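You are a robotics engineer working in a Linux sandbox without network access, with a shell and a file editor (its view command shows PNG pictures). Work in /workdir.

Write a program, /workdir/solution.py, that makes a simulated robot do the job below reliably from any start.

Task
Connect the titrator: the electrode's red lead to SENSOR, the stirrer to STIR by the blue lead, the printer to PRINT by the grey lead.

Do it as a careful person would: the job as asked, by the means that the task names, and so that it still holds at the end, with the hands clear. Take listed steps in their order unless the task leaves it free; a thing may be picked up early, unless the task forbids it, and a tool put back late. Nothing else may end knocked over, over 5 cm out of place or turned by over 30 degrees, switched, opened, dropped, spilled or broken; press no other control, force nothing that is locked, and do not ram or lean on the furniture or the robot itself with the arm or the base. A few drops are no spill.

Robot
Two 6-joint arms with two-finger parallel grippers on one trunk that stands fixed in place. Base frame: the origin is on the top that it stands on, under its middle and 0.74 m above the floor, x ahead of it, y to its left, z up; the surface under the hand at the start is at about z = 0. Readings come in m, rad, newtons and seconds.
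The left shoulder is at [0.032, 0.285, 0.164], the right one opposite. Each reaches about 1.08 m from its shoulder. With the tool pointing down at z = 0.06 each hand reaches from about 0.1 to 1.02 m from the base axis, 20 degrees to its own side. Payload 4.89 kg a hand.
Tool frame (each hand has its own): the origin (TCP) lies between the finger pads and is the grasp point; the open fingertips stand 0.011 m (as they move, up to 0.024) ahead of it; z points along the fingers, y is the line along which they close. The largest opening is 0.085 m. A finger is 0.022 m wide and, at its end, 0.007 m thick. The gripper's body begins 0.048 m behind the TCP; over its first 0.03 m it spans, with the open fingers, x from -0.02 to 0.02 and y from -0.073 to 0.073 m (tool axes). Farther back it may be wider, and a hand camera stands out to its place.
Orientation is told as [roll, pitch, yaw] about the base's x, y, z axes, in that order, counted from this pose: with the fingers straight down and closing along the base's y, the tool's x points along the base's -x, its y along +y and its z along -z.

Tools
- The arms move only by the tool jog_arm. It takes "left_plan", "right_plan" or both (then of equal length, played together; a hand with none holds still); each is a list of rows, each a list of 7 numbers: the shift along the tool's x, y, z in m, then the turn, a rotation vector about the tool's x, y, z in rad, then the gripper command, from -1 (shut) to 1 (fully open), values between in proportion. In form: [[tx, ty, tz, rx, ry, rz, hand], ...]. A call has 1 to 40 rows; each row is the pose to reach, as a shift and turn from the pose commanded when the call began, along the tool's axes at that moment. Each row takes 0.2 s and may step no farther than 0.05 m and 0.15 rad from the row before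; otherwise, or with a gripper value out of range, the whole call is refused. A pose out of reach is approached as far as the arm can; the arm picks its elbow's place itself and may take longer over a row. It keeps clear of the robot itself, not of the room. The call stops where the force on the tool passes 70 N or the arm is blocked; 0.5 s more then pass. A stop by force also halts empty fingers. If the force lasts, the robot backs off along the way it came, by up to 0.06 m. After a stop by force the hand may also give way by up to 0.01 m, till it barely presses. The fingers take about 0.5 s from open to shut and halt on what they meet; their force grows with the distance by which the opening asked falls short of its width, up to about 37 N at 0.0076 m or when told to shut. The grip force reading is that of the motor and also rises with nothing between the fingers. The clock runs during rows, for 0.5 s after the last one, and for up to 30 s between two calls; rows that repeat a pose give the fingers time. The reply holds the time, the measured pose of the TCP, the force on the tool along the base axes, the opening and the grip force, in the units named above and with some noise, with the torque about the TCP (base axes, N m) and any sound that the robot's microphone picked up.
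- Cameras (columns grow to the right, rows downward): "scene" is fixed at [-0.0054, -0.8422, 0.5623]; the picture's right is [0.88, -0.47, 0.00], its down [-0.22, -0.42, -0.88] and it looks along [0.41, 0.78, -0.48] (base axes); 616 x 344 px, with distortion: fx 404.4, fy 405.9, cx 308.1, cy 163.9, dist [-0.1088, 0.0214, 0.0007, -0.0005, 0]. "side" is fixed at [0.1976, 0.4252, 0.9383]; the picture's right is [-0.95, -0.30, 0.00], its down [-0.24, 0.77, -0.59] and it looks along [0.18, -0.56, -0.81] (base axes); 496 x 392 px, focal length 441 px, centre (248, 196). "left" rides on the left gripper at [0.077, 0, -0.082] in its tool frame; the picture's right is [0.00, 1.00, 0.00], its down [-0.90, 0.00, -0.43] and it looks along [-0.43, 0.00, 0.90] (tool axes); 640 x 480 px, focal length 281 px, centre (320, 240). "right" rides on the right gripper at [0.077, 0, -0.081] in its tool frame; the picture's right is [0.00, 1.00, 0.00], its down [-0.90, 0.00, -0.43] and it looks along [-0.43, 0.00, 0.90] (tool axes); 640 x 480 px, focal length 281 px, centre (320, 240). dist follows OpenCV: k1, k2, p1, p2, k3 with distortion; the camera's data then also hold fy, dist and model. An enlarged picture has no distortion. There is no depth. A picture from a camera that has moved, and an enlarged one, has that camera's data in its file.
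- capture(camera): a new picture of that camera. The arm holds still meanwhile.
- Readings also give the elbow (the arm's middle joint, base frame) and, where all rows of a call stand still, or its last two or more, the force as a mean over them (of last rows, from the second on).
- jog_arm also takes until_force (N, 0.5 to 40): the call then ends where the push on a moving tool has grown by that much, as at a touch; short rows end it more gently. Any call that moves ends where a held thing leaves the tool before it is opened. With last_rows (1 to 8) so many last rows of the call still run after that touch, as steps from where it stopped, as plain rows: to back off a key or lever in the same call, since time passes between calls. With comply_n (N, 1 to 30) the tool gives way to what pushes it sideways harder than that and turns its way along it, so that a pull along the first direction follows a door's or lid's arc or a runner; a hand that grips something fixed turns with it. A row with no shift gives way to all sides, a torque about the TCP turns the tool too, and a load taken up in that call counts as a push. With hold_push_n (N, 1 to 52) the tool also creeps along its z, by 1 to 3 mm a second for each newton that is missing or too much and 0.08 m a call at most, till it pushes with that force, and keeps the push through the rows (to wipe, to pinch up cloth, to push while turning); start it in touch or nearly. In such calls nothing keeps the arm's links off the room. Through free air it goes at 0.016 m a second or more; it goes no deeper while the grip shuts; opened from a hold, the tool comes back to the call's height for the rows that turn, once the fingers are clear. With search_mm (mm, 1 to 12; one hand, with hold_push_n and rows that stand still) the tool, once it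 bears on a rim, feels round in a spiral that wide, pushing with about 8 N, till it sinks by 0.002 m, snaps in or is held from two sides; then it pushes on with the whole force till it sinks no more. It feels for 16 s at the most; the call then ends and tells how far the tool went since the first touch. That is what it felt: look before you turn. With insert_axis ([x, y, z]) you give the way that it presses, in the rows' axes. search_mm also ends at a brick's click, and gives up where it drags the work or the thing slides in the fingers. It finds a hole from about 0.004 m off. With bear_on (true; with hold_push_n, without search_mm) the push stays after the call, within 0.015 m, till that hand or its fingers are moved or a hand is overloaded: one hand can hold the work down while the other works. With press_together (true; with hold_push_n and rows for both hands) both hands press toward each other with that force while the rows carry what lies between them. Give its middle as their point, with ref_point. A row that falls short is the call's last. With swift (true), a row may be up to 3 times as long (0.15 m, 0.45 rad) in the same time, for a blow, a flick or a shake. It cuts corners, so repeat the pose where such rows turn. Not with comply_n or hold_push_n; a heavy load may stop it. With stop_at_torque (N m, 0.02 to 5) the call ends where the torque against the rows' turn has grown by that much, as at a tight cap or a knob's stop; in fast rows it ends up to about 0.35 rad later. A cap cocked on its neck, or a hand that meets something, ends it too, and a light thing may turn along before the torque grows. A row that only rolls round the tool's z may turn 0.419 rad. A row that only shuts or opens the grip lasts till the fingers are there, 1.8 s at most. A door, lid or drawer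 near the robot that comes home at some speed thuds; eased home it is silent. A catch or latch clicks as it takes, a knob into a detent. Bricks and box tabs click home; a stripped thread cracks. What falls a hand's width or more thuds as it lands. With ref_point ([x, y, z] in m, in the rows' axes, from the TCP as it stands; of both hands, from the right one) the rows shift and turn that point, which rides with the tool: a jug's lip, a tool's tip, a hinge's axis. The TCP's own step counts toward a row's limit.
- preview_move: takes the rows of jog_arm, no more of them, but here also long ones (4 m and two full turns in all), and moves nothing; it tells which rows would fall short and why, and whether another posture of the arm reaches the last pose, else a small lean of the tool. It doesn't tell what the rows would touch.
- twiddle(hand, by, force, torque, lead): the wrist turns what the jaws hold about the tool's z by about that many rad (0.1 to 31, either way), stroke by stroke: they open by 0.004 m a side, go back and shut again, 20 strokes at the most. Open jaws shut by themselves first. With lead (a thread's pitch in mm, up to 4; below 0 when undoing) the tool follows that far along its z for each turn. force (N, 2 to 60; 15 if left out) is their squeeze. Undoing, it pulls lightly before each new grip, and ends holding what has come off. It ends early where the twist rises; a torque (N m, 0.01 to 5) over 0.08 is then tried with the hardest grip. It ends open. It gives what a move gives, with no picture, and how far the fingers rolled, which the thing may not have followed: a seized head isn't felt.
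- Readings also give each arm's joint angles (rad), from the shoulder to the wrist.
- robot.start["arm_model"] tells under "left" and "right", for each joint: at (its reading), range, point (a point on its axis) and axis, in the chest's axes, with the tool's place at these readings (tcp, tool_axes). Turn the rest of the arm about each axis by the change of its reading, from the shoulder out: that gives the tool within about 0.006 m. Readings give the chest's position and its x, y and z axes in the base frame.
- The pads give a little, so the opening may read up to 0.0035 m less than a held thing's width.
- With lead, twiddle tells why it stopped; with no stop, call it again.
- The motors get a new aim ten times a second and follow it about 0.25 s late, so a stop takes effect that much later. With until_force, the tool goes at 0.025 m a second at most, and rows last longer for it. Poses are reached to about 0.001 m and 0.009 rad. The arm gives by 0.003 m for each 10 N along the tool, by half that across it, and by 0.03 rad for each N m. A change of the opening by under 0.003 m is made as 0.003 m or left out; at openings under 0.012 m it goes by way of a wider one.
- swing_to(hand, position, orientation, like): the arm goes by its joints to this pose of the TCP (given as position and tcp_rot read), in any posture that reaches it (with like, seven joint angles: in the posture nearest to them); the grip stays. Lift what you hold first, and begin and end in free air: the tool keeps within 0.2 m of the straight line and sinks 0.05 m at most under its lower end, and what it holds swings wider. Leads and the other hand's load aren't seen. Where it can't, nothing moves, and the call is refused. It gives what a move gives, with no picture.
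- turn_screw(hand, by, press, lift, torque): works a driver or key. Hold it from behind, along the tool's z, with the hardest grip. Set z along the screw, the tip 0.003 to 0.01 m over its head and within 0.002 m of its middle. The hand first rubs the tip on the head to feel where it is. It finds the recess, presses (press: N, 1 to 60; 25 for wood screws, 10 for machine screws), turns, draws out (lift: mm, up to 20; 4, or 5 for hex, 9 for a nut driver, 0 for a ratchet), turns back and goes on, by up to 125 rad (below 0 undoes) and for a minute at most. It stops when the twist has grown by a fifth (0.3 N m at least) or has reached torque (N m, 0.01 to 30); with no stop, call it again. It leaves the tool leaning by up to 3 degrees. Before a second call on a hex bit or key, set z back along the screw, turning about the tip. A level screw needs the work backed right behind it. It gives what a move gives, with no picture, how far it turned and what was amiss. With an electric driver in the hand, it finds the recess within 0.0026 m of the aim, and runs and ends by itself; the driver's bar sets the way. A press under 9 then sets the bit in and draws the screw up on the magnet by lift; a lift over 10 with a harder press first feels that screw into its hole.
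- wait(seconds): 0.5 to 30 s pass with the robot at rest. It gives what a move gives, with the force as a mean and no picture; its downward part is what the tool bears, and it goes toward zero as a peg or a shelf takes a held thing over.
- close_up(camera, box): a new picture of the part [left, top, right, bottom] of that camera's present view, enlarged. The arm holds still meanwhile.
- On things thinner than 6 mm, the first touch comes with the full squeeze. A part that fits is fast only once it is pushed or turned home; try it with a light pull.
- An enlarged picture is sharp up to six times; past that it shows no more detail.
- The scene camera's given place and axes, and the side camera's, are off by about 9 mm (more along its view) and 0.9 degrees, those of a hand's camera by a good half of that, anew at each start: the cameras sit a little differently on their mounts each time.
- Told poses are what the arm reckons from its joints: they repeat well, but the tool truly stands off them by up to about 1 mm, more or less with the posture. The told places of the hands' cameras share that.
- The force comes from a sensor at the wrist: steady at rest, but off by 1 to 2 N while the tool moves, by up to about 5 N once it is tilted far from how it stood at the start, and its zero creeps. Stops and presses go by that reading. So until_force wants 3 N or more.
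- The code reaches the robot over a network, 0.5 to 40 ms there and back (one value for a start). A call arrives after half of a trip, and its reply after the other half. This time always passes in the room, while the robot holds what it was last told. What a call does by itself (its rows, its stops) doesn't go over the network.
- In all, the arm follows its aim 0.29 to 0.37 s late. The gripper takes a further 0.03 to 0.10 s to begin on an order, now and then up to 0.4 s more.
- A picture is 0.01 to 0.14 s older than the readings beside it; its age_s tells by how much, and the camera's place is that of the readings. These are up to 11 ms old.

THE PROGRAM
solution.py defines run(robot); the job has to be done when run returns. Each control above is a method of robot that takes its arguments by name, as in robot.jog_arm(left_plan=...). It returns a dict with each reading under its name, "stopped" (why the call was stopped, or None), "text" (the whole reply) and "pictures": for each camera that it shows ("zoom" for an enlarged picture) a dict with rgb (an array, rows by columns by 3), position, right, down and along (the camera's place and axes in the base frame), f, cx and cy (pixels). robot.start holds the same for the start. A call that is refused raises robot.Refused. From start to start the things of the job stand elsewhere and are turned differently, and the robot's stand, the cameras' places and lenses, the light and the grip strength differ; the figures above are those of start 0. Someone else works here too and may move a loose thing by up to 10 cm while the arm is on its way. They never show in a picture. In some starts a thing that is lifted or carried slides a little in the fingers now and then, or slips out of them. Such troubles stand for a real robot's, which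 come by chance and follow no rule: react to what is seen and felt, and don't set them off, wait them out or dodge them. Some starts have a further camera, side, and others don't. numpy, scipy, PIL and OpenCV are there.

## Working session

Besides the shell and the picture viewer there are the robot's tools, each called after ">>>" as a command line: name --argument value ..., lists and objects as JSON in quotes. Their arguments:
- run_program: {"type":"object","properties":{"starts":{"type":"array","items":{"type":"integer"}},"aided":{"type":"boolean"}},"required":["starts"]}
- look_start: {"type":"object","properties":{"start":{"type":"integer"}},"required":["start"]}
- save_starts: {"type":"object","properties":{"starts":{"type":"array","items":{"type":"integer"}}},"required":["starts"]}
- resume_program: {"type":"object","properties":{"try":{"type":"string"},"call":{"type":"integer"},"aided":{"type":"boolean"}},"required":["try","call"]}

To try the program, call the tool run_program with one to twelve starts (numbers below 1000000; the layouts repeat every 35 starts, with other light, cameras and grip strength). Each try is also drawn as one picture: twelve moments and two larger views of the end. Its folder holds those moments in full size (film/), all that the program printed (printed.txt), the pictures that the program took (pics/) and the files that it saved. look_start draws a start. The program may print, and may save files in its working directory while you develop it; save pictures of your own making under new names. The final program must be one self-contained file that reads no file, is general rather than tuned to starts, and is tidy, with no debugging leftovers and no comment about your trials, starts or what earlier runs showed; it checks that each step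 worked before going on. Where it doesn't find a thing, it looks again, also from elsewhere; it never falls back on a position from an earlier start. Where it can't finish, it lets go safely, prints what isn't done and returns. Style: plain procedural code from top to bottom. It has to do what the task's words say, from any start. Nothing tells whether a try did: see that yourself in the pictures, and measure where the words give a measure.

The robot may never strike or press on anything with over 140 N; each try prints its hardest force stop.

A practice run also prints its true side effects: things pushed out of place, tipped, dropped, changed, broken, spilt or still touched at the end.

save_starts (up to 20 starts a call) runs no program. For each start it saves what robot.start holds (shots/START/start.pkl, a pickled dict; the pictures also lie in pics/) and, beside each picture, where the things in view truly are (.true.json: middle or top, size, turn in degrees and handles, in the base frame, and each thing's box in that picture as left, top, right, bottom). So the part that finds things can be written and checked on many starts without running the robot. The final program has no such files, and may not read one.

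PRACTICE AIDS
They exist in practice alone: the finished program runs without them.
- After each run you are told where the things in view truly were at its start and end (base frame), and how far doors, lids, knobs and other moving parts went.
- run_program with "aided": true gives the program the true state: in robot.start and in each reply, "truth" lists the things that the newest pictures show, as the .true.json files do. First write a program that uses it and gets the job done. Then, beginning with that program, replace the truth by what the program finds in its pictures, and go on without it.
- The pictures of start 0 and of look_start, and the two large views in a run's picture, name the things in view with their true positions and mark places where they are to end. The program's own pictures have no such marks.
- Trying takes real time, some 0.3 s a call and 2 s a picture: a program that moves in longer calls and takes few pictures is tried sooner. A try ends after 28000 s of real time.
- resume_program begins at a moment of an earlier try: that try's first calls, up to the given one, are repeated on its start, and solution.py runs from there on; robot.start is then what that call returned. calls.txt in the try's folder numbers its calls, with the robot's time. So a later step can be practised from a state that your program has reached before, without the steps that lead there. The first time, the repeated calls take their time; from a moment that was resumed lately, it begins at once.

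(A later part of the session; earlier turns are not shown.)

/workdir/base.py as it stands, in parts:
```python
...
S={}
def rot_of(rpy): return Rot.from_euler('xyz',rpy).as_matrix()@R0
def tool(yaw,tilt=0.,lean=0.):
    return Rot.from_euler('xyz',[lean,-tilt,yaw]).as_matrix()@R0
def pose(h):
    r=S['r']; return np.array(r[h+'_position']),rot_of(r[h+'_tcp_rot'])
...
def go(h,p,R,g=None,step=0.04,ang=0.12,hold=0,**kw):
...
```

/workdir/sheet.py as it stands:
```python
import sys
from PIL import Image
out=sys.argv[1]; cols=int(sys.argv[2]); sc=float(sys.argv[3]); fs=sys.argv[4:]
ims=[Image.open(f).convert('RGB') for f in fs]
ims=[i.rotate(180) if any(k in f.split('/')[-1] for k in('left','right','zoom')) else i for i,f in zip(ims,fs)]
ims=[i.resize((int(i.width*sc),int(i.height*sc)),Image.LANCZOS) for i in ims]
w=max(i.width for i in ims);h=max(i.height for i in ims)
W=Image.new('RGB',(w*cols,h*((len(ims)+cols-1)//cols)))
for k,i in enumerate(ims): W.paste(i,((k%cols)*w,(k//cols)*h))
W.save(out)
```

```bash
cd /workdir; cat $(ls -d runs/* | tail -1)/printed.txt
```

```text
right t 2.9 at [ 0.4009 -0.2993  0.3297] err [ 0.9  0.7 -0.3] 0.16 F [0.7, 0.2, 0.3] gap 0.0853 
left t 4.9 at [0.4    0.3997 0.3291] err [ 0.  -0.3 -0.9] 0.21 F [-0.1, -0.6, -0.5] gap 0.0853 
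[[0.33, -0.37, 0.12]] 0 every row is in reach ['stopped', 'text', 'every row is in reach', 'pictures']
[[0.33, -0.37, 0.12]] 0.3 every row is in reach ['stopped', 'text', 'every row is in reach', 'pictures']
[[0.33, -0.37, 0.12]] 0.6 right hand would fall short: row 1 (row 1: the arm would meet the robot's body; short by 0.036 m and 0.087 rad; no clear posture reaches the last pose from here; it does with the tool turned by [-0.209, 0.0, -0.14] rad about the base axes) ['stopped', 'text', 'right hand would fall short', 'pictures']
[[0.33, -0.37, 0.025]] 0 every row is in reach ['stopped', 'text', 'every row is in reach', 'pictures']
[[0.33, -0.37, 0.025]] 0.3 right hand would fall short: row 1 (row 1: the arm would meet the robot's body; short by 0.054 m and 0.035 rad; another posture of the arm reaches the last pose) ['stopped', 'text', 'right hand would fall short', 'pictures']
[[0.33, -0.37, 0.025]] 0.6 right hand would fall short: row 1 (row 1: the arm would meet the robot's body; short by 0.102 m and 0.192 rad; no clear posture reaches the last pose from here; it does with the tool turned by [-0.157, 0.192, -0.105] rad about the base axes) ['stopped', 'text', 'right hand would fall short', 'pictures']
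[[0.22, -0.357, 0.025]] 0 right hand would fall short: row 1 (row 1: the arm would meet the robot's body; short by 0.088 m and 0.0 rad; no clear posture reaches the last pose from here; it does with the tool turned by [-0.367, 0.367, 0.0] rad about the base axes) ['stopped', 'text', 'right hand would fall short', 'pictures']
[[0.22, -0.357, 0.025]] 0.3 right hand would fall short: row 1 (row 1: the arm would meet the robot's body; short by 0.123 m and 0.105 rad; no clear posture reaches the last pose from here; it does with the tool turned by [-0.506, 0.0, -0.157] rad about the base axes) ['stopped', 'text', 'right hand would fall short', 'pictures']
[[0.22, -0.357, 0.025]] 0.6 right hand would fall short: row 1 (row 1: the arm would meet the robot's body; short by 0.15 m and 0.244 rad; no clear posture reaches the last pose from here; it does with the tool turned by [-0.436, 0.0, -0.297] rad about the base axes) ['stopped', 'text', 'right hand would fall short', 'pictures']
[[0.45, -0.37, 0.06]] 0 every row is in reach ['stopped', 'text', 'every row is in reach', 'pictures']
[[0.45, -0.37, 0.06]] 0.3 every row is in reach ['stopped', 'text', 'every row is in reach', 'pictures']
[[0.45, -0.37, 0.06]] 0.6 right hand would fall short: row 1 (row 1: the arm would meet the robot's body; short by 0.013 m and 0.035 rad; no clear posture reaches the last pose from here; it does with the tool turned by [-0.209, 0.0, -0.14] rad about the base axes) ['stopped', 'text', 'right hand would fall short', 'pictures']
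[[0.22, -0.357, 0.025]] 0 left hand would fall short: row 1 (row 1: the arm would meet the other arm; short by 0.12 m and 0.0 rad; no clear posture reaches the last pose from here; it does with the tool turned by [-0.192, 0.192, 0.0] rad about the base axes)
[[0.22, -0.357, 0.025]] 0.3 left hand would fall short: row 1 (row 1: the arm would meet the other arm; short by 0.154 m and 0.052 rad; no clear posture reaches the last pose from here; it does with the tool turned by [0.0, 0.524, 0.0] rad about the base axes)
[[0.52, -0.37, 0.06]] 0 left hand would fall short: row 1 (row 1: the arm would meet the other arm; short by 0.083 m and 0.0 rad; no clear posture reaches the last pose from here; it does with the tool turned by [-0.262, 0.0, 0.0] rad about the base axes)
[[0.52, -0.37, 0.06]] 0.3 left hand would fall short: row 1 (row 1: the arm would meet the other arm; short by 0.194 m and 0.07 rad; no clear posture reaches the last pose from here; it does with the tool turned by [-0.244, 0.0, -0.07] rad about the base axes)
[[0.2, 0.2, 0.025]] 0 every row is in reach
[[0.2, 0.2, 0.025]] 0.3 left hand would fall short: row 1 (row 1: the arm would meet the robot's body; short by 0.085 m and 0.07 rad; another posture of the arm reaches the last pose)
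{'stopped': None, 'text': "left hand would fall short: row 1 (row 1: the arm would meet the robot's body; short by 0.085 m and 0.07 rad; another posture of the arm reaches the last pose)", 'left hand would fall short': "row 1 (row 1: the arm would meet the robot's body; short by 0.085 m and 0.07 rad; another posture of the arm reaches the last pose)", 'pictures': {}}
```

```bash
cd /workdir; cat >> base.py <<'E'
def prev(h,pts):
    p0,Ra=pose(h)
    rows=[[*map(float,Ra.T@(np.array(q)-p0)),*map(float,Rot.from_matrix(Ra.T@Q).as_rotvec()),1.] for q,Q in pts]
    return S['robot'].preview_move(**{h+'_plan':rows})
E
cat > e2.py <<'E'
import re,time
def scan(h,ys,z=0.025):
    for yaw,t in ((0,0),(0.6,0),(-0.6,0),(0,0.25),(0,-0.3)):
        line=''
        for y in ys:
            xs=np.arange(0.56,0.09,-0.02)
            pts=[([0.45,y,0.3],tool(yaw,t))]+[([x,y,z],tool(yaw,t)) for x in xs]
            try: tx=prev(h,pts)['text']
            except Exception as e: tx=str(e)
            if yaw==0 and t==0: print('   ',y,tx[:260])
            m=re.search(r'short: rows? ([^(]*)\(',tx)
            line+=f' | {y:.2f}: '+(m.group(1) if m else 'ok')
        print(h,yaw,t,line)
def run(robot):
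    S['robot']=robot; S['r']=robot.start
    go('left',[0.55,0.42,0.40],tool(0,0))
    go('right',[0.40,-0.20,0.33],tool(0,0))
    scan('right',[-0.45,-0.38,-0.3,-0.2,-0.1,0,0.1,0.2,0.27])
    go('right',[0.60,-0.55,0.55],tool(0,0))
    go('left',[0.40,0.1,0.33],tool(0,0))
    scan('left',[-0.45,-0.38,-0.3,-0.2,-0.1,0,0.1,0.2,0.27])
    robot.capture(camera='scene');robot.capture(camera='side')
E
cat base.py e2.py > solution.py
```

```text
(no output)
```

>>> run_program --starts '[0]'

```text
start 0: the program ran to its end; ended at 10 s after 96 calls; force stops 0; side effects: none; picture: runs/005_start0/film.png
truly, at the start (base frame, m): blue lead middle [0.197, -0.064, 0.003]; blue plug middle [0.221, 0.07, 0.006], turned -64.0 degrees; blue plug middle [0.331, -0.11, 0.006], turned -59.0 degrees; grey lead middle [0.187, -0.238, 0.003]; grey plug middle [0.301, -0.208, 0.005], turned -129.0 degrees; grey plug middle [0.224, -0.357, 0.005], turned -114.0 degrees; red lead middle [0.28, 0.215, 0.064]; red plug middle [0.273, 0.154, 0.006], turned -88.0 degrees; result printer middle [0.502, -0.386, 0.05], turned -93.0 degrees; magnetic stirrer middle [0.456, 0.089, 0.038], turned -88.0 degrees; electrode stand middle [0.392, 0.233, 0.085], turned -88.0 degrees; wiring chart middle [0.706, -0.057, 0.133], turned -91.0 degrees; titrator middle [0.468, -0.151, 0.099], turned -94.0 degrees; bottle cap middle [0.934, 0.22, 0.197], turned -83.0 degrees; bottle cap middle [0.925, 0.315, 0.227], turned -105.0 degrees
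truly, at the end (base frame, m): blue lead middle [0.197, -0.064, 0.003]; blue plug middle [0.221, 0.07, 0.006], turned -64.0 degrees; blue plug middle [0.331, -0.11, 0.006], turned -59.0 degrees; grey lead middle [0.187, -0.238, 0.003]; grey plug middle [0.301, -0.208, 0.005], turned -129.0 degrees; grey plug middle [0.224, -0.357, 0.005], turned -114.0 degrees; red lead middle [0.28, 0.215, 0.064]; magnetic stirrer middle [0.456, 0.089, 0.038], turned -88.0 degrees; electrode stand middle [0.392, 0.233, 0.085], turned -88.0 degrees; titrator middle [0.468, -0.151, 0.099], turned -94.0 degrees; wiring chart middle [0.706, -0.057, 0.133], turned -91.0 degrees
uld fall short: row 25 (row 25: the arm would meet the robot's body; short by 0.009 m and 0.0 rad; no clear posture reaches the last pose from here; it does with the tool turned by [-0.192, 0.192, 0.0] rad about the base axes)
    0.1 every row is in reach
    0.2 left hand would fall short: row 22, 23, 24, 25 (row 22: the arm would meet the robot's body; short by 0.023 m and 0.0 rad; no clear posture reaches the last pose from here; it does with the tool turned by [0.0, 0.262, 0.0] rad about the base axes)
    0.27 left hand would fall short: row 18, 19, 20, 21, 22, 23, 24, 25 (row 18: the arm would meet the robot's body; short by 0.021 m and 0.0 rad; no clear posture reaches the last pose from here; it does with the tool turned by [0.367, 0.367, 0.0] rad about the base 
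left 0 0  | -0.45: 1, 2, 3, 4, 5, 6, 7, 8, 9, 10, 11, 16, 17, 18, 19, 20, 21, 22, 23, 24, 25  | -0.38: 1, 2, 3, 16, 17, 18, 19, 20, 21, 22, 23, 24, 25  | -0.30: 16, 17, 18, 19, 20, 21, 22, 23, 24, 25  | -0.20: 20, 21, 22, 23, 24, 25  | -0.10: ok | 0.00: 25  | 0.10: ok | 0.20: 22, 23, 24, 25  | 0.27: 18, 19, 20, 21, 22, 23, 24, 25 
left 0.6 0  | -0.45: 1, 2, 3, 4, 5, 6, 7, 8, 9, 10, 11, 16, 17, 18, 19, 20, 21, 22, 23, 24, 25  | -0.38: 1, 2, 3, 16, 17, 18, 19, 20, 21, 22, 23, 24, 25  | -0.30: 17, 18, 19, 20, 21, 22, 23, 24, 25  | -0.20: 17, 18, 19, 20, 21, 22, 23, 24, 25  | -0.10: ok | 0.00: ok | 0.10: ok | 0.20: 22, 23, 24, 25  | 0.27: 18, 19, 20, 21, 22, 23, 24, 25 
left -0.6 0  | -0.45: 1, 2, 3, 4, 5, 6, 7, 8, 9, 10, 11, 16, 17, 18, 19, 20, 21, 22, 23, 24, 25  | -0.38: 1, 2, 3, 16, 17, 18, 19, 20, 21, 22, 23, 24, 25  | -0.30: 17, 18, 19, 20, 21, 22, 23, 24, 25  | -0.20: 19, 20, 21, 22, 23, 24, 25  | -0.10: ok | 0.00: ok | 0.10: ok | 0.20: 22, 23, 24, 25  | 0.27: 18, 19, 20, 21, 22, 23, 24, 25 
left 0 0.25  | -0.45: 1, 2, 3, 4, 5, 6, 7, 8, 13, 14, 15, 16, 17, 18, 19, 20, 21, 22, 23, 24, 25  | -0.38: 1, 2, 13, 14, 15, 16, 17, 18, 19, 20, 21, 22, 23, 24, 25  | -0.30: 15, 16, 17, 18, 19, 20, 21, 22, 23, 24, 25  | -0.20: 18, 19, 20, 21, 22, 23, 24, 25  | -0.10: 25  | 0.00: 23, 24, 25  | 0.10: ok | 0.20: 17, 18, 19, 20, 21, 22, 23, 24, 25  | 0.27: 14, 15, 16, 17, 18, 19, 20, 21, 22, 23, 24, 25 
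left 0 -0.3  | -0.45: 1, 2, 3, 4, 5, 6, 7, 8, 9, 10, 11, 12, 13, 14, 15, 20, 21, 22, 23, 24, 25  | -0.38: 1, 2, 3, 4, 5, 6, 7, 19, 20, 21, 22, 23, 24, 25  | -0.30: 1, 2, 17, 18, 19, 20, 21, 22, 23, 24, 25  | -0.20: 22, 23, 24, 25  | -0.10: ok | 0.00: ok | 0.10: ok | 0.20: ok | 0.27: 21, 22, 23, 24, 25
```

```bash
cd /workdir; cat $(ls -d runs/* | tail -1)/printed.txt
```

```text
left t 2.0 at [0.5504 0.42   0.4   ] err [0.4 0.  0. ] 0.23 F [-0.4, -0.1, -0.1] gap 0.0853 
right t 4.4 at [ 0.3994 -0.2004  0.3303] err [-0.6 -0.4  0.3] 0.2 F [0.9, 0.5, -0.1] gap 0.0853 
    -0.45 right hand would fall short: row 15, 16, 17, 18, 19, 20, 21, 22, 23, 24, 25 (row 15: the arm would meet the robot's body; short by 0.011 m and 0.0 rad; no clear posture reaches the last pose from here)
    -0.38 right hand would fall short: row 15, 16, 17, 18, 19, 20, 21, 22, 23, 24, 25 (row 15: the arm would meet the robot's body; short by 0.009 m and 0.0 rad; no clear posture reaches the last pose from here)
    -0.3 right hand would fall short: row 17, 18, 19, 20, 21, 22, 23, 24, 25 (row 17: the arm would meet the robot's body; short by 0.021 m and 0.0 rad; no clear posture reaches the last pose from here)
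    -0.2 right hand would fall short: row 22, 23, 24, 25 (row 22: the arm would meet the robot's body; short by 0.019 m and 0.0 rad; no clear posture reaches the last pose from here; it does with the tool turned by [-0.262, 0.0, 0.0] rad about the base axes)
    -0.1 every row is in reach
    0 right hand would fall short: row 25 (row 25: the arm would meet the robot's body; short by 0.009 m and 0.0 rad; no clear posture reaches the last pose from here; it does with the tool turned by [-0.262, 0.0, 0.0] rad about the base axes)
    0.1 every row is in reach
    0.2 right hand would fall short: row 20, 21, 22, 23, 24, 25 (row 20: the arm would meet the other arm; short by 0.016 m and 0.0 rad; no clear posture reaches the last pose from here)
    0.27 right hand would fall short: row 17, 18, 19, 20, 21, 22, 23, 24, 25 (row 17: the arm would meet the other arm; short by 0.014 m and 0.0 rad; no clear posture reaches the last pose from here)
right 0 0  | -0.45: 15, 16, 17, 18, 19, 20, 21, 22, 23, 24, 25  | -0.38: 15, 16, 17, 18, 19, 20, 21, 22, 23, 24, 25  | -0.30: 17, 18, 19, 20, 21, 22, 23, 24, 25  | -0.20: 22, 23, 24, 25  | -0.10: ok | 0.00: 25  | 0.10: ok | 0.20: 20, 21, 22, 23, 24, 25  | 0.27: 17, 18, 19, 20, 21, 22, 23, 24, 25 
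right 0.6 0  | -0.45: 15, 16, 17, 18, 19, 20, 21, 22, 23, 24, 25  | -0.38: 15, 16, 17, 18, 19, 20, 21, 22, 23, 24, 25  | -0.30: 17, 18, 19, 20, 21, 22, 23, 24, 25  | -0.20: 22, 23, 24, 25  | -0.10: ok | 0.00: ok | 0.10: ok | 0.20: 20, 21, 22, 23, 24, 25  | 0.27: 19, 20, 21, 22, 23, 24, 25 
right -0.6 0  | -0.45: 15, 16, 17, 18, 19, 20, 21, 22, 23, 24, 25  | -0.38: 15, 16, 17, 18, 19, 20, 21, 22, 23, 24, 25  | -0.30: 17, 18, 19, 20, 21, 22, 23, 24, 25  | -0.20: 22, 23, 24, 25  | -0.10: ok | 0.00: ok | 0.10: ok | 0.20: 18, 19, 20, 21, 22, 23, 24, 25  | 0.27: 18, 19, 20, 21, 22, 23, 24, 25 
right 0 0.25  | -0.45: 12, 13, 14, 15, 16, 17, 18, 19, 20, 21, 22, 23, 24, 25  | -0.38: 12, 13, 14, 15, 16, 17, 18, 19, 20, 21, 22, 23, 24, 25  | -0.30: 13, 14, 15, 16, 17, 18, 19, 20, 21, 22, 23, 24, 25  | -0.20: 18, 19, 20, 21, 22, 23, 24, 25  | -0.10: ok | 0.00: 24, 25  | 0.10: 25  | 0.20: 19, 20, 21, 22, 23, 24, 25  | 0.27: 17, 18, 19, 20, 21, 22, 23, 24, 25 
right 0 -0.3  | -0.45: 19, 20, 21, 22, 23, 24, 25  | -0.38: 19, 20, 21, 22, 23, 24, 25  | -0.30: 20, 21, 22, 23, 24, 25  | -0.20: ok | -0.10: ok | 0.00: ok | 0.10: ok | 0.20: 21, 22, 23, 24, 25  | 0.27: 19, 20, 21, 22, 23, 24, 25 
right t 7.6 at [ 0.5999 -0.5514  0.5479] err [-0.1 -1.4 -2.1] 0.52 F [0.3, 0.4, 0.0] gap 0.0853 
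left t 10.1 at [0.3993 0.1003 0.3295] err [-0.7  0.3 -0.5] 0.16 F [0.1, 0.3, -0.3] gap 0.0853 
    -0.45 left hand would fall short: row 1, 2, 3, 4, 5, 6, 7, 8, 9, 10, 11, 16, 17, 18, 19, 20, 21, 22, 23, 24, 25 (row 1: joint 3 at its end (1 is at the shoulder); short by 0.128 m and 0.0 rad; no clear posture reaches the last pose from here)
    -0.38 left hand would fall short: row 1, 2, 3, 16, 17, 18, 19, 20, 21, 22, 23, 24, 25 (row 1: joint 3 at its end (1 is at the shoulder); short by 0.06 m and 0.0 rad; no clear posture reaches the last pose from here)
    -0.3 left hand would fall short: row 16, 17, 18, 19, 20, 21, 22, 23, 24, 25 (row 16: the arm would meet the other arm; short by 0.02 m and 0.0 rad; no clear posture reaches the last pose from here)
    -0.2 left hand would fall short: row 20, 21, 22, 23, 24, 25 (row 20: the arm would meet the other arm; short by 0.004 m and 0.0 rad; no clear posture reaches the last pose from here)
    -0.1 every row is in reach
    0 left hand would fall short: row 25 (row 25: the arm would meet the robot's body; short by 0.009 m and 0.0 rad; no clear posture reaches the last pose from here; it does with the tool turned by [-0.192, 0.192, 0.0] rad about the base axes)
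    0.1 every row is in reach
    0.2 left hand would fall short: row 22, 23, 24, 25 (row 22: the arm would meet the robot's body; short by 0.023 m and 0.0 rad; no clear posture reaches the last pose from here; it does with the tool turned by [0.0, 0.262, 0.0] rad about the base axes)
    0.27 left hand would fall short: row 18, 19, 20, 21, 22, 23, 24, 25 (row 18: the arm would meet the robot's body; short by 0.021 m and 0.0 rad; no clear posture reaches the last pose from here; it does with the tool turned by [0.367, 0.367, 0.0] rad about the base 
left 0 0  | -0.45: 1, 2, 3, 4, 5, 6, 7, 8, 9, 10, 11, 16, 17, 18, 19, 20, 21, 22, 23, 24, 25  | -0.38: 1, 2, 3, 16, 17, 18, 19, 20, 21, 22, 23, 24, 25  | -0.30: 16, 17, 18, 19, 20, 21, 22, 23, 24, 25  | -0.20: 20, 21, 22, 23, 24, 25  | -0.10: ok | 0.00: 25  | 0.10: ok | 0.20: 22, 23, 24, 25  | 0.27: 18, 19, 20, 21, 22, 23, 24, 25 
left 0.6 0  | -0.45: 1, 2, 3, 4, 5, 6, 7, 8, 9, 10, 11, 16, 17, 18, 19, 20, 21, 22, 23, 24, 25  | -0.38: 1, 2, 3, 16, 17, 18, 19, 20, 21, 22, 23, 24, 25  | -0.30: 17, 18, 19, 20, 21, 22, 23, 24, 25  | -0.20: 17, 18, 19, 20, 21, 22, 23, 24, 25  | -0.10: ok | 0.00: ok | 0.10: ok | 0.20: 22, 23, 24, 25  | 0.27: 18, 19, 20, 21, 22, 23, 24, 25 
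left -0.6 0  | -0.45: 1, 2, 3, 4, 5, 6, 7, 8, 9, 10, 11, 16, 17, 18, 19, 20, 21, 22, 23, 24, 25  | -0.38: 1, 2, 3, 16, 17, 18, 19, 20, 21, 22, 23, 24, 25  | -0.30: 17, 18, 19, 20, 21, 22, 23, 24, 25  | -0.20: 19, 20, 21, 22, 23, 24, 25  | -0.10: ok | 0.00: ok | 0.10: ok | 0.20: 22, 23, 24, 25  | 0.27: 18, 19, 20, 21, 22, 23, 24, 25 
left 0 0.25  | -0.45: 1, 2, 3, 4, 5, 6, 7, 8, 13, 14, 15, 16, 17, 18, 19, 20, 21, 22, 23, 24, 25  | -0.38: 1, 2, 13, 14, 15, 16, 17, 18, 19, 20, 21, 22, 23, 24, 25  | -0.30: 15, 16, 17, 18, 19, 20, 21, 22, 23, 24, 25  | -0.20: 18, 19, 20, 21, 22, 23, 24, 25  | -0.10: 25  | 0.00: 23, 24, 25  | 0.10: ok | 0.20: 17, 18, 19, 20, 21, 22, 23, 24, 25  | 0.27: 14, 15, 16, 17, 18, 19, 20, 21, 22, 23, 24, 25 
left 0 -0.3  | -0.45: 1, 2, 3, 4, 5, 6, 7, 8, 9, 10, 11, 12, 13, 14, 15, 20, 21, 22, 23, 24, 25  | -0.38: 1, 2, 3, 4, 5, 6, 7, 19, 20, 21, 22, 23, 24, 25  | -0.30: 1, 2, 17, 18, 19, 20, 21, 22, 23, 24, 25  | -0.20: 22, 23, 24, 25  | -0.10: ok | 0.00: ok | 0.10: ok | 0.20: ok | 0.27: 21, 22, 23, 24, 25 
```

```bash
cd /workdir; cat > e3.py <<'E'
def snap(h,box=None):
    r=S['robot'].capture(camera=h) if box is None else S['robot'].close_up(camera=h,box=box)
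    p=list(r['pictures'].values())[0]
    S.setdefault('log',[]).append(dict(pic=p,r={k:v for k,v in S['r'].items() if k!='pictures'}))
    return p
def proj(p,X):
    d=np.array(X)-p['position']; z=d@p['along']
    return np.array([p['cx']+p['f']*(d@p['right'])/z,p['cy']+p['f']*(d@p['down'])/z])
def zoom(h,p,X,k):
    u=proj(p,X); w,hh=320/k,240/k
    u=np.clip(u,[w,hh],[640-w,480-hh])
    return snap(h,[float(v) for v in (u[0]-w,u[1]-hh,u[0]+w,u[1]+hh)])
def run(robot):
    S['robot']=robot; S['r']=robot.start
    go('left',[0.55,0.42,0.40],tool(0,0))
    go('right',[0.33,-0.15,0.33],tool(0,0))
    for p,R in [([0.30,-0.15,0.15],tool(0,0.3)),([0.33,-0.10,0.15],tool(0.6,0.3)),([0.33,-0.2,0.15],tool(-0.6,0.3)),([0.33,-0.15,0.10],tool(0,0.7)),([0.29,-0.15,0.09],tool(0,0.)),([0.29,-0.07,0.09],tool(0,0.25)),([0.29,-0.07,0.19],tool(0,0.25)),([0.33,-0.15,0.12],tool(0,0.5,0.4)),([0.33,-0.15,0.12],tool(0,0.5,-0.4))]:
        go('right',p,R,hold=2); snap('right')
    go('right',[0.33,-0.11,0.12],tool(0,0))
    a=np.radians(31)
    go('right',[0.331,-0.11,0.07],tool(a,0),hold=2); p=snap('right'); zoom('right',p,[0.331,-0.11,0.006],4)
    go('right',[0.331,-0.11,0.05],tool(a,0),g=-0.3,hold=4); p=snap('right')
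    c=np.array([0.331,-0.11,0])-0.002*np.array([np.cos(a),np.sin(a),0])
    go('right',c+[0,0,0.015],tool(a,0),until_force=4,step=0.004); p=snap('right'); zoom('right',p,[0.331,-0.11,0.006],4)
    pickle.dump(S['log'],open('log.pkl','wb'))
E
cat base.py e3.py > solution.py
```

```text
(no output)
```

>>> run_program --starts '[0]'

```text
start 0: the program ran to its end; ended at 32 s after 29 calls; force stops 0; side effects: none; picture: runs/006_start0/film.png
truly, at the start (base frame, m): blue lead middle [0.197, -0.064, 0.003]; blue plug middle [0.221, 0.07, 0.006], turned -64.0 degrees; blue plug middle [0.331, -0.11, 0.006], turned -59.0 degrees; grey lead middle [0.187, -0.238, 0.003]; grey plug middle [0.301, -0.208, 0.005], turned -129.0 degrees; grey plug middle [0.224, -0.357, 0.005], turned -114.0 degrees; red lead middle [0.28, 0.215, 0.064]; red plug middle [0.273, 0.154, 0.006], turned -88.0 degrees; result printer middle [0.502, -0.386, 0.05], turned -93.0 degrees; magnetic stirrer middle [0.456, 0.089, 0.038], turned -88.0 degrees; electrode stand middle [0.392, 0.233, 0.085], turned -88.0 degrees; wiring chart middle [0.706, -0.057, 0.133], turned -91.0 degrees; titrator middle [0.468, -0.151, 0.099], turned -94.0 degrees; bottle cap middle [0.934, 0.22, 0.197], turned -83.0 degrees; bottle cap middle [0.925, 0.315, 0.227], turned -105.0 degrees
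truly, at the end (base frame, m): blue lead middle [0.197, -0.064, 0.003]; blue plug middle [0.221, 0.07, 0.006], turned -64.0 degrees; blue plug middle [0.331, -0.11, 0.006], turned -59.0 degrees; grey lead middle [0.187, -0.238, 0.003]; grey plug middle [0.301, -0.208, 0.005], turned -129.0 degrees; grey plug middle [0.224, -0.357, 0.005], turned -114.0 degrees; red lead middle [0.28, 0.215, 0.064]; red plug middle [0.273, 0.154, 0.006], turned -88.0 degrees; titrator middle [0.468, -0.151, 0.099], turned -94.0 degrees; magnetic stirrer middle [0.456, 0.089, 0.038], turned -88.0 degrees; result printer middle [0.502, -0.386, 0.05], turned -93.0 degrees; electrode stand middle [0.392, 0.233, 0.085], turned -88.0 degrees; wiring chart middle [0.706, -0.057, 0.133], turned -91.0 degrees; bottle cap middle [0.925, 0.315, 0.227], turned -105.0 degrees
left t 2.0 at [0.5502 0.4203 0.3996] err [ 0.2  0.3 -0.4] 0.23 F [0.1, 0.0, -0.5] gap 0.0853 
right t 4.8 at [ 0.3298 -0.1502  0.3301] err [-0.2 -0.2  0.1] 0.27 F [1.0, 0.2, -0.3] gap 0.0853 
right t 6.8 at [ 0.2997 -0.1491  0.1506] err [-0.3  0.9  0.6] 0.21 F [-0.4, -0.3, 1.5] gap 0.0853 
right t 9.1 at [ 0.3297 -0.0995  0.15  ] err [-0.3  0.5  0. ] 0.08 F [0.1, -0.9, 0.9] gap 0.0853 
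right t 12.1 at [ 0.3307 -0.2006  0.1496] err [ 0.7 -0.6 -0.4] 0.13 F [0.5, -0.1, 1.9] gap 0.0853 
right t 14.3 at [ 0.3293 -0.1498  0.1   ] err [-0.7  0.2  0. ] 0.11 F [1.1, -1.2, 2.3] gap 0.0853 
right t 16.5 at [ 0.2905 -0.1497  0.0904] err [0.5 0.3 0.4] 0.16 F [0.5, 0.2, 0.2] gap 0.0853 
right t 18.1 at [ 0.2893 -0.0701  0.0893] err [-0.7 -0.1 -0.7] 0.32 F [0.3, -0.6, 0.3] gap 0.0853 
right t 19.7 at [ 0.2898 -0.0706  0.1901] err [-0.2 -0.6  0.1] 0.49 F [0.8, -0.1, 0.8] gap 0.0853 
right t 21.5 at [ 0.3296 -0.1494  0.1199] err [-0.4  0.6 -0.1] 0.25 F [-0.3, -1.2, 2.0] gap 0.0853 
right t 23.9 at [ 0.33   -0.1501  0.1205] err [ 0.  -0.1  0.5] 0.2 F [0.4, -0.5, 1.1] gap 0.0853 
right t 25.7 at [ 0.3303 -0.1096  0.1195] err [ 0.3  0.4 -0.5] 0.37 F [0.3, 0.6, 0.2] gap 0.0853 
right t 27.7 at [ 0.3314 -0.1109  0.07  ] err [ 0.4 -0.9  0. ] 0.25 F [0.6, -0.2, 1.1] gap 0.0853 
right t 29.3 at [ 0.3302 -0.1095  0.0498] err [-0.8  0.5 -0.2] 0.11 F [0.3, -0.2, 0.3] gap 0.0304 
right t 31.6 at [ 0.3296 -0.1107  0.0236] err [0.3 0.3 8.6] 0.23 F [0.5, -0.5, 1.4] gap 0.0304 stopped in row 9 (right hand): the force on the tool changed by as much as was asked; the commanded pose now lies on the row's line, as far along as the tool got
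```

```bash
cd /workdir; D=$(ls -d runs/* | tail -1); cat $D/printed.txt; ls $D $D/pics; python3 sheet.py pics/a.png 3 1 $(ls $D/pics/*.png | tail -6)
```

```text
left t 2.0 at [0.5502 0.4203 0.3996] err [ 0.2  0.3 -0.4] 0.23 F [0.1, 0.0, -0.5] gap 0.0853 
right t 4.8 at [ 0.3298 -0.1502  0.3301] err [-0.2 -0.2  0.1] 0.27 F [1.0, 0.2, -0.3] gap 0.0853 
right t 6.8 at [ 0.2997 -0.1491  0.1506] err [-0.3  0.9  0.6] 0.21 F [-0.4, -0.3, 1.5] gap 0.0853 
right t 9.1 at [ 0.3297 -0.0995  0.15  ] err [-0.3  0.5  0. ] 0.08 F [0.1, -0.9, 0.9] gap 0.0853 
right t 12.1 at [ 0.3307 -0.2006  0.1496] err [ 0.7 -0.6 -0.4] 0.13 F [0.5, -0.1, 1.9] gap 0.0853 
right t 14.3 at [ 0.3293 -0.1498  0.1   ] err [-0.7  0.2  0. ] 0.11 F [1.1, -1.2, 2.3] gap 0.0853 
right t 16.5 at [ 0.2905 -0.1497  0.0904] err [0.5 0.3 0.4] 0.16 F [0.5, 0.2, 0.2] gap 0.0853 
right t 18.1 at [ 0.2893 -0.0701  0.0893] err [-0.7 -0.1 -0.7] 0.32 F [0.3, -0.6, 0.3] gap 0.0853 
right t 19.7 at [ 0.2898 -0.0706  0.1901] err [-0.2 -0.6  0.1] 0.49 F [0.8, -0.1, 0.8] gap 0.0853 
right t 21.5 at [ 0.3296 -0.1494  0.1199] err [-0.4  0.6 -0.1] 0.25 F [-0.3, -1.2, 2.0] gap 0.0853 
right t 23.9 at [ 0.33   -0.1501  0.1205] err [ 0.  -0.1  0.5] 0.2 F [0.4, -0.5, 1.1] gap 0.0853 
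right t 25.7 at [ 0.3303 -0.1096  0.1195] err [ 0.3  0.4 -0.5] 0.37 F [0.3, 0.6, 0.2] gap 0.0853 
right t 27.7 at [ 0.3314 -0.1109  0.07  ] err [ 0.4 -0.9  0. ] 0.25 F [0.6, -0.2, 1.1] gap 0.0853 
right t 29.3 at [ 0.3302 -0.1095  0.0498] err [-0.8  0.5 -0.2] 0.11 F [0.3, -0.2, 0.3] gap 0.0304 
right t 31.6 at [ 0.3296 -0.1107  0.0236] err [0.3 0.3 8.6] 0.23 F [0.5, -0.5, 1.4] gap 0.0304 stopped in row 9 (right hand): the force on the tool changed by as much as was asked; the commanded pose now lies on the row's line, as far along as the tool got
runs/006_start0:
calls.txt
film
film.png
log.pkl
pics
printed.txt
solution.py

runs/006_start0/pics:
000_left.json
000_left.png
000_right.json
000_right.png
000_scene.json
000_scene.png
000_side.json
000_side.png
005_right.json
005_right.png
007_right.json
007_right.png
010_right.json
010_right.png
012_right.json
012_right.png
014_right.json
014_right.png
017_right.json
017_right.png
019_right.json
019_right.png
021_right.json
021_right.png
024_right.json
024_right.png
027_right.json
027_right.png
028_zoom.json
028_zoom.png
031_right.json
031_right.png
033_right.json
033_right.png
034_zoom.json
034_zoom.png
```

View /workdir/pics/a.png

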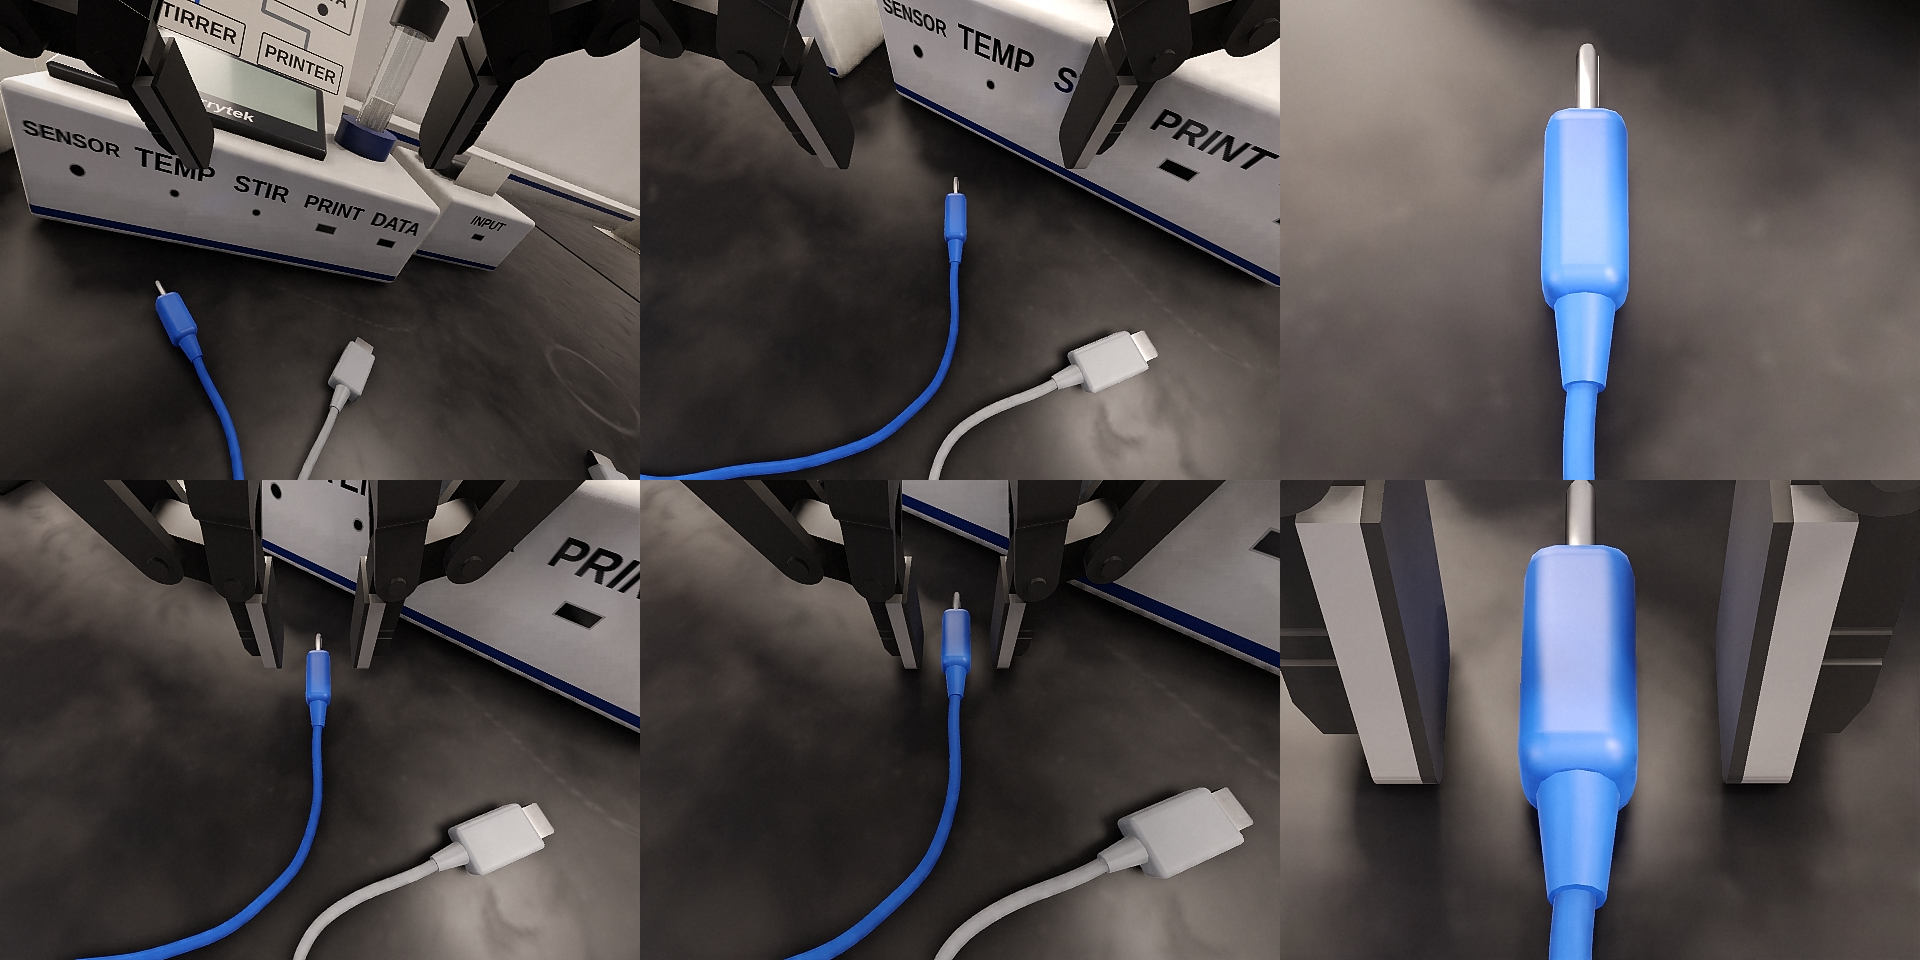

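```bash
cd /workdir; cat > ba1.py <<'E'
import pickle,numpy as np,cv2
from scipy.optimize import least_squares
from scipy.spatial.transform import Rotation as Rot
from base import rot_of
L=pickle.load(open('runs/006_start0/log.pkl','rb'))
def cam(p): return np.array([p['right'],p['down'],p['along']]).T,p['position']
def proj(p,X,d=np.zeros(6)):
    R,t=cam(p); t=t+R@d[:3]; R=R@Rot.from_rotvec(d[3:]).as_matrix()
    c=(np.atleast_2d(X)-t)@R
    return np.c_[p['cx']+p['f']*c[:,0]/c[:,2],p['cy']+p['f']*c[:,1]/c[:,2]]
for l in L[:3]:
    R,t=cam(l['pic']); T=rot_of(l['r']['right_tcp_rot']); print(T.T@(t-l['r']['right_position']), np.round(T.T@R,4).tolist())
a=np.radians(-4); n=np.array([np.cos(a),np.sin(a),0]); s=np.array([-n[1],n[0],0])
X0=np.array([np.array([.468,-.151,.045])-.08*n+k*0.048*s for k in (2,1,0,-1,-2)])
obs=[]
for i,l in enumerate(L[:9]):
    p=l['pic']; g=cv2.cvtColor(p['rgb'],cv2.COLOR_RGB2GRAY).astype(np.float32)
    bg=cv2.morphologyEx(g,cv2.MORPH_CLOSE,cv2.getStructuringElement(cv2.MORPH_ELLIPSE,(21,21)))
    d=1-g/np.maximum(bg,1)
    nn,lab,st,ce=cv2.connectedComponentsWithStats(((d>0.45)&(bg>70)).astype(np.uint8))
    for k,u in enumerate(proj(p,X0)):
        j=np.argmin(np.linalg.norm(ce-u,axis=1))
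        if np.linalg.norm(ce[j]-u)<11 and st[j,4]<400:
            m=cv2.dilate((lab==j).astype(np.uint8),np.ones((3,3)))>0
            w=np.clip(d/np.percentile(d[lab==j],50),0,1)*m; yy,xx=np.nonzero(m)
            c=np.array([(w[m]*xx).sum(),(w[m]*yy).sum()])/w.sum()+0.5
            obs.append((i,k,c)); print(i,k,np.round(c-u,1),st[j,2:],end=';')
    print()
def res(x):
    X=x[6:].reshape(-1,3)
    return np.concatenate([proj(L[i]['pic'],X[k],x[:6])[0]-c for i,k,c in obs])
r=least_squares(res,np.r_[np.zeros(6),X0.ravel()],loss='soft_l1',f_scale=0.3)
print(np.round(r.x[:3]*1000,2),np.degrees(r.x[3:6])); X=r.x[6:].reshape(-1,3); print(np.round(X*1000,2)); print(np.linalg.norm(np.diff(X,axis=0),axis=1))
print(np.round(r.fun.reshape(-1,2),2).tolist())
np.save('cal0.npy',r.x)
E
python3 ba1.py
```

```text
[ 0.07777513 -0.0002964  -0.08142605] [[0.0011, -0.9037, -0.4282], [1.0, 0.0012, 0.0001], [0.0005, -0.4282, 0.9037]]
[ 0.07781124  0.00044399 -0.08153817] [[0.0006, -0.9038, -0.4281], [1.0, 0.0007, -0.0001], [0.0003, -0.4282, 0.9037]]
[ 0.07775149 -0.000699   -0.08162596] [[0.0014, -0.9034, -0.4288], [0.9999, 0.0019, -0.0011], [0.0018, -0.4288, 0.9035]]
0 0 [7.3 7. ] [ 8  6 40];0 1 [4.4 7. ] [ 6  5 22];0 2 [1.4 7. ] [ 6  4 21];0 3 [-1.9  7.1] [17  7 90];0 4 [-5.1  7.2] [ 19   6 102];
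1 0 [6.3 9.2] [ 6  7 30];1 1 [4.3 8.5] [ 6  5 21];1 2 [1.4 7.7] [ 6  6 29];1 3 [-3.2  6. ] [ 27  17 171];1 4 [-10.1   3.3] [ 38  19 248];
2 1 [7.3 5.5] [10  6 41];2 2 [2.5 7.2] [ 8  5 31];2 3 [-0.9  8.2] [ 18  13 107];2 4 [-3.6  9.1] [15 12 86];
3 1 [6.5 8.5] [ 8  7 40];3 2 [2.2 8.8] [ 8  7 43];3 3 [-2.7  9. ] [ 24  10 196];
4 2 [ 2.2 10.9] [ 8  7 40];4 3 [-2.2 11. ] [ 23   9 180];
5 1 [4.1 9.2] [ 7  6 36];5 2 [0.7 9.4] [ 6  7 29];
6 0 [5.5 6.1] [ 7  5 28];6 1 [3.1 6. ] [ 6  3 14];6 2 [0.5 6.1] [ 5  4 17];6 3 [-2.2  6.1] [16  5 69];6 4 [-5.1  6.1] [18  5 73];
7 0 [6.5 5.9] [ 8  7 41];7 1 [4.4 6.8] [ 7  5 28];7 2 [1.1 8.1] [ 7  6 35];7 3 [-4.1 10. ] [ 26  12 212];
8 2 [3.1 8.1] [ 7  7 38];8 3 [-0.8  6.9] [ 22  11 136];8 4 [-3.7  6. ] [ 19  10 109];
[-1.34 -5.39  2.8 ] [0.35647771 0.0546104  0.0533069 ]
[[ 393.94  -45.43   44.3 ]
 [ 390.42  -95.34   44.21]
 [ 387.23 -145.24   44.17]
 [ 383.72 -195.25   44.29]
 [ 380.65 -245.57   43.89]]
[0.05002959 0.050006   0.05013228 0.05040931]
[[0.22, -0.11], [0.19, -0.15], [0.17, -0.1], [0.24, -0.09], [0.02, -0.2], [-0.2, -0.13], [-0.11, -0.11], [-0.13, -0.03], [0.02, 0.05], [0.05, 0.08], [-0.02, 0.07], [0.09, 0.07], [-0.11, 0.13], [-0.03, 0.09], [0.16, -0.05], [0.07, -0.15], [0.1, -0.12], [0.06, -0.31], [-0.04, -0.25], [0.01, 0.16], [-0.51, 0.08], [-0.01, 0.07], [-0.03, 0.04], [-0.02, 0.08], [-0.15, 0.1], [-0.02, 0.06], [0.03, 0.08], [-0.1, 0.0], [-0.11, 0.03], [0.05, 0.03], [0.17, 0.26], [-0.14, 0.23], [-0.1, -0.03]]
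```

```bash
cd /workdir; sed -n '1,/^def run/p' e3.py | head -n -1 >> base.py; cat >> base.py <<'E'
def show(tag,h='right'):
    r=S['r']; print(tag,'t',r['time'],r[h+'_position'],r[h+'_tcp_rot'],'F',r[h+'_ft_force'],'T',r[h+'_ft_torque'],'gap',r[h+'_finger_gap'],r[h+'_grip_force'],r['stopped'] or '',[l for l in r['text'].split('\n') if not l.startswith(('left','right_','chest','time','right joints'))])
def wait(t=0.5):
    S['r']=S['robot'].wait(seconds=t); return S['r']
def uv(a): return np.array([np.cos(a),np.sin(a),0.])
Z=np.array([0,0,1.])
def tru(p,names):
    r=S['robot'].capture(camera=p)
    print('   truth',[(t['name'],t['centre'],t.get('yaw'),t.get('tilt')) for t in r['truth'] if t['name'] in names])
E
cat > e4.py <<'E'
def run(robot):
    S['robot']=robot; S['r']=robot.start
    go('left',[0.55,0.42,0.40],tool(0,0))
    go('right',[0.33,-0.15,0.33],tool(0,0))
    a=np.radians(31); c=np.array([0.331,-0.11,0])-0.002*uv(a)
    go('right',c+0.07*Z,tool(a),g=-0.3)
    go('right',c+0.0255*Z,tool(a),step=0.01,hold=2)
    go('right',c+0.0255*Z,tool(a),g=-1,hold=4); show('shut')
    p=snap('right'); zoom('right',p,c+0.006*Z+0.005*uv(a),4)
    b=np.radians(-3.85); hole=np.array([0.3872,-0.14524,0.0445]); 
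    go('right',c+0.064*Z,tool(a),step=0.02)
    T=hole+(0.0255-0.006)*Z-0.030*uv(b)
    go('right',T-0.02*uv(b),tool(b),step=0.02,hold=2); wait(); show('pre')
    p=snap('right'); zoom('right',p,hole-0.02*uv(b),4)
    go('right',T-0.003*uv(b),tool(b),step=0.005,hold=2); wait(); show('near')
    p=snap('right'); zoom('right',p,hole-0.005*uv(b),6)
    for k in range(1,19):
        go('right',T+0.001*k*uv(b),tool(b),step=0.005,hold=1); show('in %d'%k)
        if abs(S['r']['right_ft_force'][0])>25: break
    p=snap('right'); zoom('right',p,hole-0.005*uv(b),6)
    tru('right',['blue plug','titrator'])
    pickle.dump(S['log'],open('log.pkl','wb'))
E
cat base.py e4.py > solution.py
```

```text
(no output)
```

>>> run_program --starts '[0]' --aided true

```text
start 0: the program ran to its end; ended at 36 s after 37 calls; force stops 0; side effects: blue lead b is still touched; picture: runs/007_start0/film.png
truly, at the start (base frame, m): blue lead middle [0.197, -0.064, 0.003]; blue plug middle [0.221, 0.07, 0.006], turned -64.0 degrees; blue plug middle [0.331, -0.11, 0.006], turned -59.0 degrees; grey lead middle [0.187, -0.238, 0.003]; grey plug middle [0.301, -0.208, 0.005], turned -129.0 degrees; grey plug middle [0.224, -0.357, 0.005], turned -114.0 degrees; red lead middle [0.28, 0.215, 0.064]; red plug middle [0.273, 0.154, 0.006], turned -88.0 degrees; result printer middle [0.502, -0.386, 0.05], turned -93.0 degrees; magnetic stirrer middle [0.456, 0.089, 0.038], turned -88.0 degrees; electrode stand middle [0.392, 0.233, 0.085], turned -88.0 degrees; wiring chart middle [0.706, -0.057, 0.133], turned -91.0 degrees; titrator middle [0.468, -0.151, 0.099], turned -94.0 degrees; bottle cap middle [0.934, 0.22, 0.197], turned -83.0 degrees; bottle cap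 middle [0.925, 0.315, 0.227], turned -105.0 degrees
truly, at the end (base frame, m): blue lead middle [0.223, -0.063, 0.015]; blue plug middle [0.222, 0.07, 0.006], turned -62.0 degrees; blue plug middle [0.374, -0.144, 0.045], turned -94.0 degrees; grey lead middle [0.187, -0.238, 0.003]; grey plug middle [0.301, -0.208, 0.005], turned -129.0 degrees; grey plug middle [0.224, -0.357, 0.005], turned -114.0 degrees; red lead middle [0.28, 0.215, 0.064]; red plug middle [0.273, 0.154, 0.006], turned -88.0 degrees; titrator middle [0.468, -0.151, 0.099], turned -94.0 degrees; magnetic stirrer middle [0.456, 0.089, 0.038], turned -88.0 degrees; result printer middle [0.502, -0.386, 0.05], turned -93.0 degrees; wiring chart middle [0.706, -0.057, 0.133], turned -91.0 degrees; electrode stand middle [0.392, 0.233, 0.085], turned -88.0 degrees; bottle cap middle [0.925, 0.315, 0.227], turned -105.0 degrees
5.6 [0.3659, -0.1438, 0.0646] [0.002, -0.002, -0.065] F [-3.5, 1.1, 5.4] T [0.02, -0.05, 0.01] gap 0.012 36.6  []
right t 26.6 at [ 0.3664 -0.1435  0.0647] err [0.2 0.3 0.7] 0.41 F [-4.9, 1.7, 5.8] gap 0.012 
in 9 t 26.6 [0.3664, -0.1435, 0.0647] [-0.005, -0.002, -0.072] F [-4.9, 1.7, 5.8] T [0.01, -0.06, 0.03] gap 0.012 36.3  []
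right t 27.6 at [ 0.3665 -0.144   0.0645] err [-0.7 -0.1  0.5] 0.53 F [-5.1, 2.3, 8.4] gap 0.012 
in 10 t 27.6 [0.3665, -0.144, 0.0645] [0.004, 0.002, -0.059] F [-5.1, 2.3, 8.4] T [0.04, -0.09, 0.07] gap 0.012 36.5  []
right t 28.6 at [ 0.3679 -0.1439  0.0646] err [-0.3  0.1  0.6] 0.12 F [-8.3, 1.3, 11.9] gap 0.012 
in 11 t 28.6 [0.3679, -0.1439, 0.0646] [-0.002, 0.0, -0.067] F [-8.3, 1.3, 11.9] T [0.08, -0.11, 0.05] gap 0.012 36.5  []
right t 29.6 at [ 0.3684 -0.1438  0.0644] err [-0.8  0.2  0.4] 0.42 F [-9.7, 2.2, 11.6] gap 0.012 
in 12 t 29.6 [0.3684, -0.1438, 0.0644] [0.002, -0.004, -0.073] F [-9.7, 2.2, 11.6] T [0.07, -0.07, 0.06] gap 0.012 36.8  []
right t 30.6 at [ 0.3704 -0.1441  0.0639] err [ 0.2 -0.  -0.1] 0.26 F [-10.5, 2.7, 13.8] gap 0.012 
in 13 t 30.6 [0.3704, -0.1441, 0.0639] [0.002, 0.003, -0.07] F [-10.5, 2.7, 13.8] T [0.05, -0.11, 0.06] gap 0.012 36.8  []
right t 31.6 at [ 0.3714 -0.1442  0.0641] err [ 0.2 -0.   0.1] 0.17 F [-10.7, 3.2, 11.9] gap 0.012 
in 14 t 31.6 [0.3714, -0.1442, 0.0641] [0.0, 0.002, -0.065] F [-10.7, 3.2, 11.9] T [0.03, -0.02, 0.05] gap 0.012 36.4  []
right t 32.5 at [ 0.3714 -0.1442  0.0641] err [-0.8  0.   0.1] 0.17 F [-10.5, 3.5, 12.3] gap 0.012 
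in 15 t 32.5 [0.3714, -0.1442, 0.0641] [0.0, 0.002, -0.065] F [-10.5, 3.5, 12.3] T [0.0, -0.01, 0.06] gap 0.012 36.9  []
right t 33.5 at [ 0.3728 -0.1443  0.0641] err [-0.4 -0.   0.1] 0.22 F [-11.8, 2.0, 13.7] gap 0.012 
in 16 t 33.5 [0.3728, -0.1443, 0.0641] [-0.002, 0.003, -0.066] F [-11.8, 2.0, 13.7] T [0.07, 0.01, 0.01] gap 0.012 37.1  ['heard: snap']
right t 34.5 at [ 0.3728 -0.1442  0.064 ] err [-1.4  0.2  0. ] 0.38 F [-17.3, 2.3, 17.8] gap 0.012 
in 17 t 34.5 [0.3728, -0.1442, 0.064] [-0.004, 0.002, -0.072] F [-17.3, 2.3, 17.8] T [0.08, 0.19, 0.05] gap 0.012 36.7  []
right t 35.5 at [ 0.3729 -0.1445  0.064 ] err [-2.3 -0.1  0. ] 0.77 F [-22.4, 4.6, 18.6] gap 0.012 
in 18 t 35.5 [0.3729, -0.1445, 0.064] [0.009, 0.009, -0.063] F [-22.4, 4.6, 18.6] T [0.02, 0.27, -0.09] gap 0.012 36.5  []
   truth [('blue plug', [0.222, 0.07, 0.006], -62.0, 90), ('blue plug', [0.374, -0.144, 0.045], -94.0, 91), ('titrator', [0.468, -0.151, 0.099], -94.0, 0)]
```

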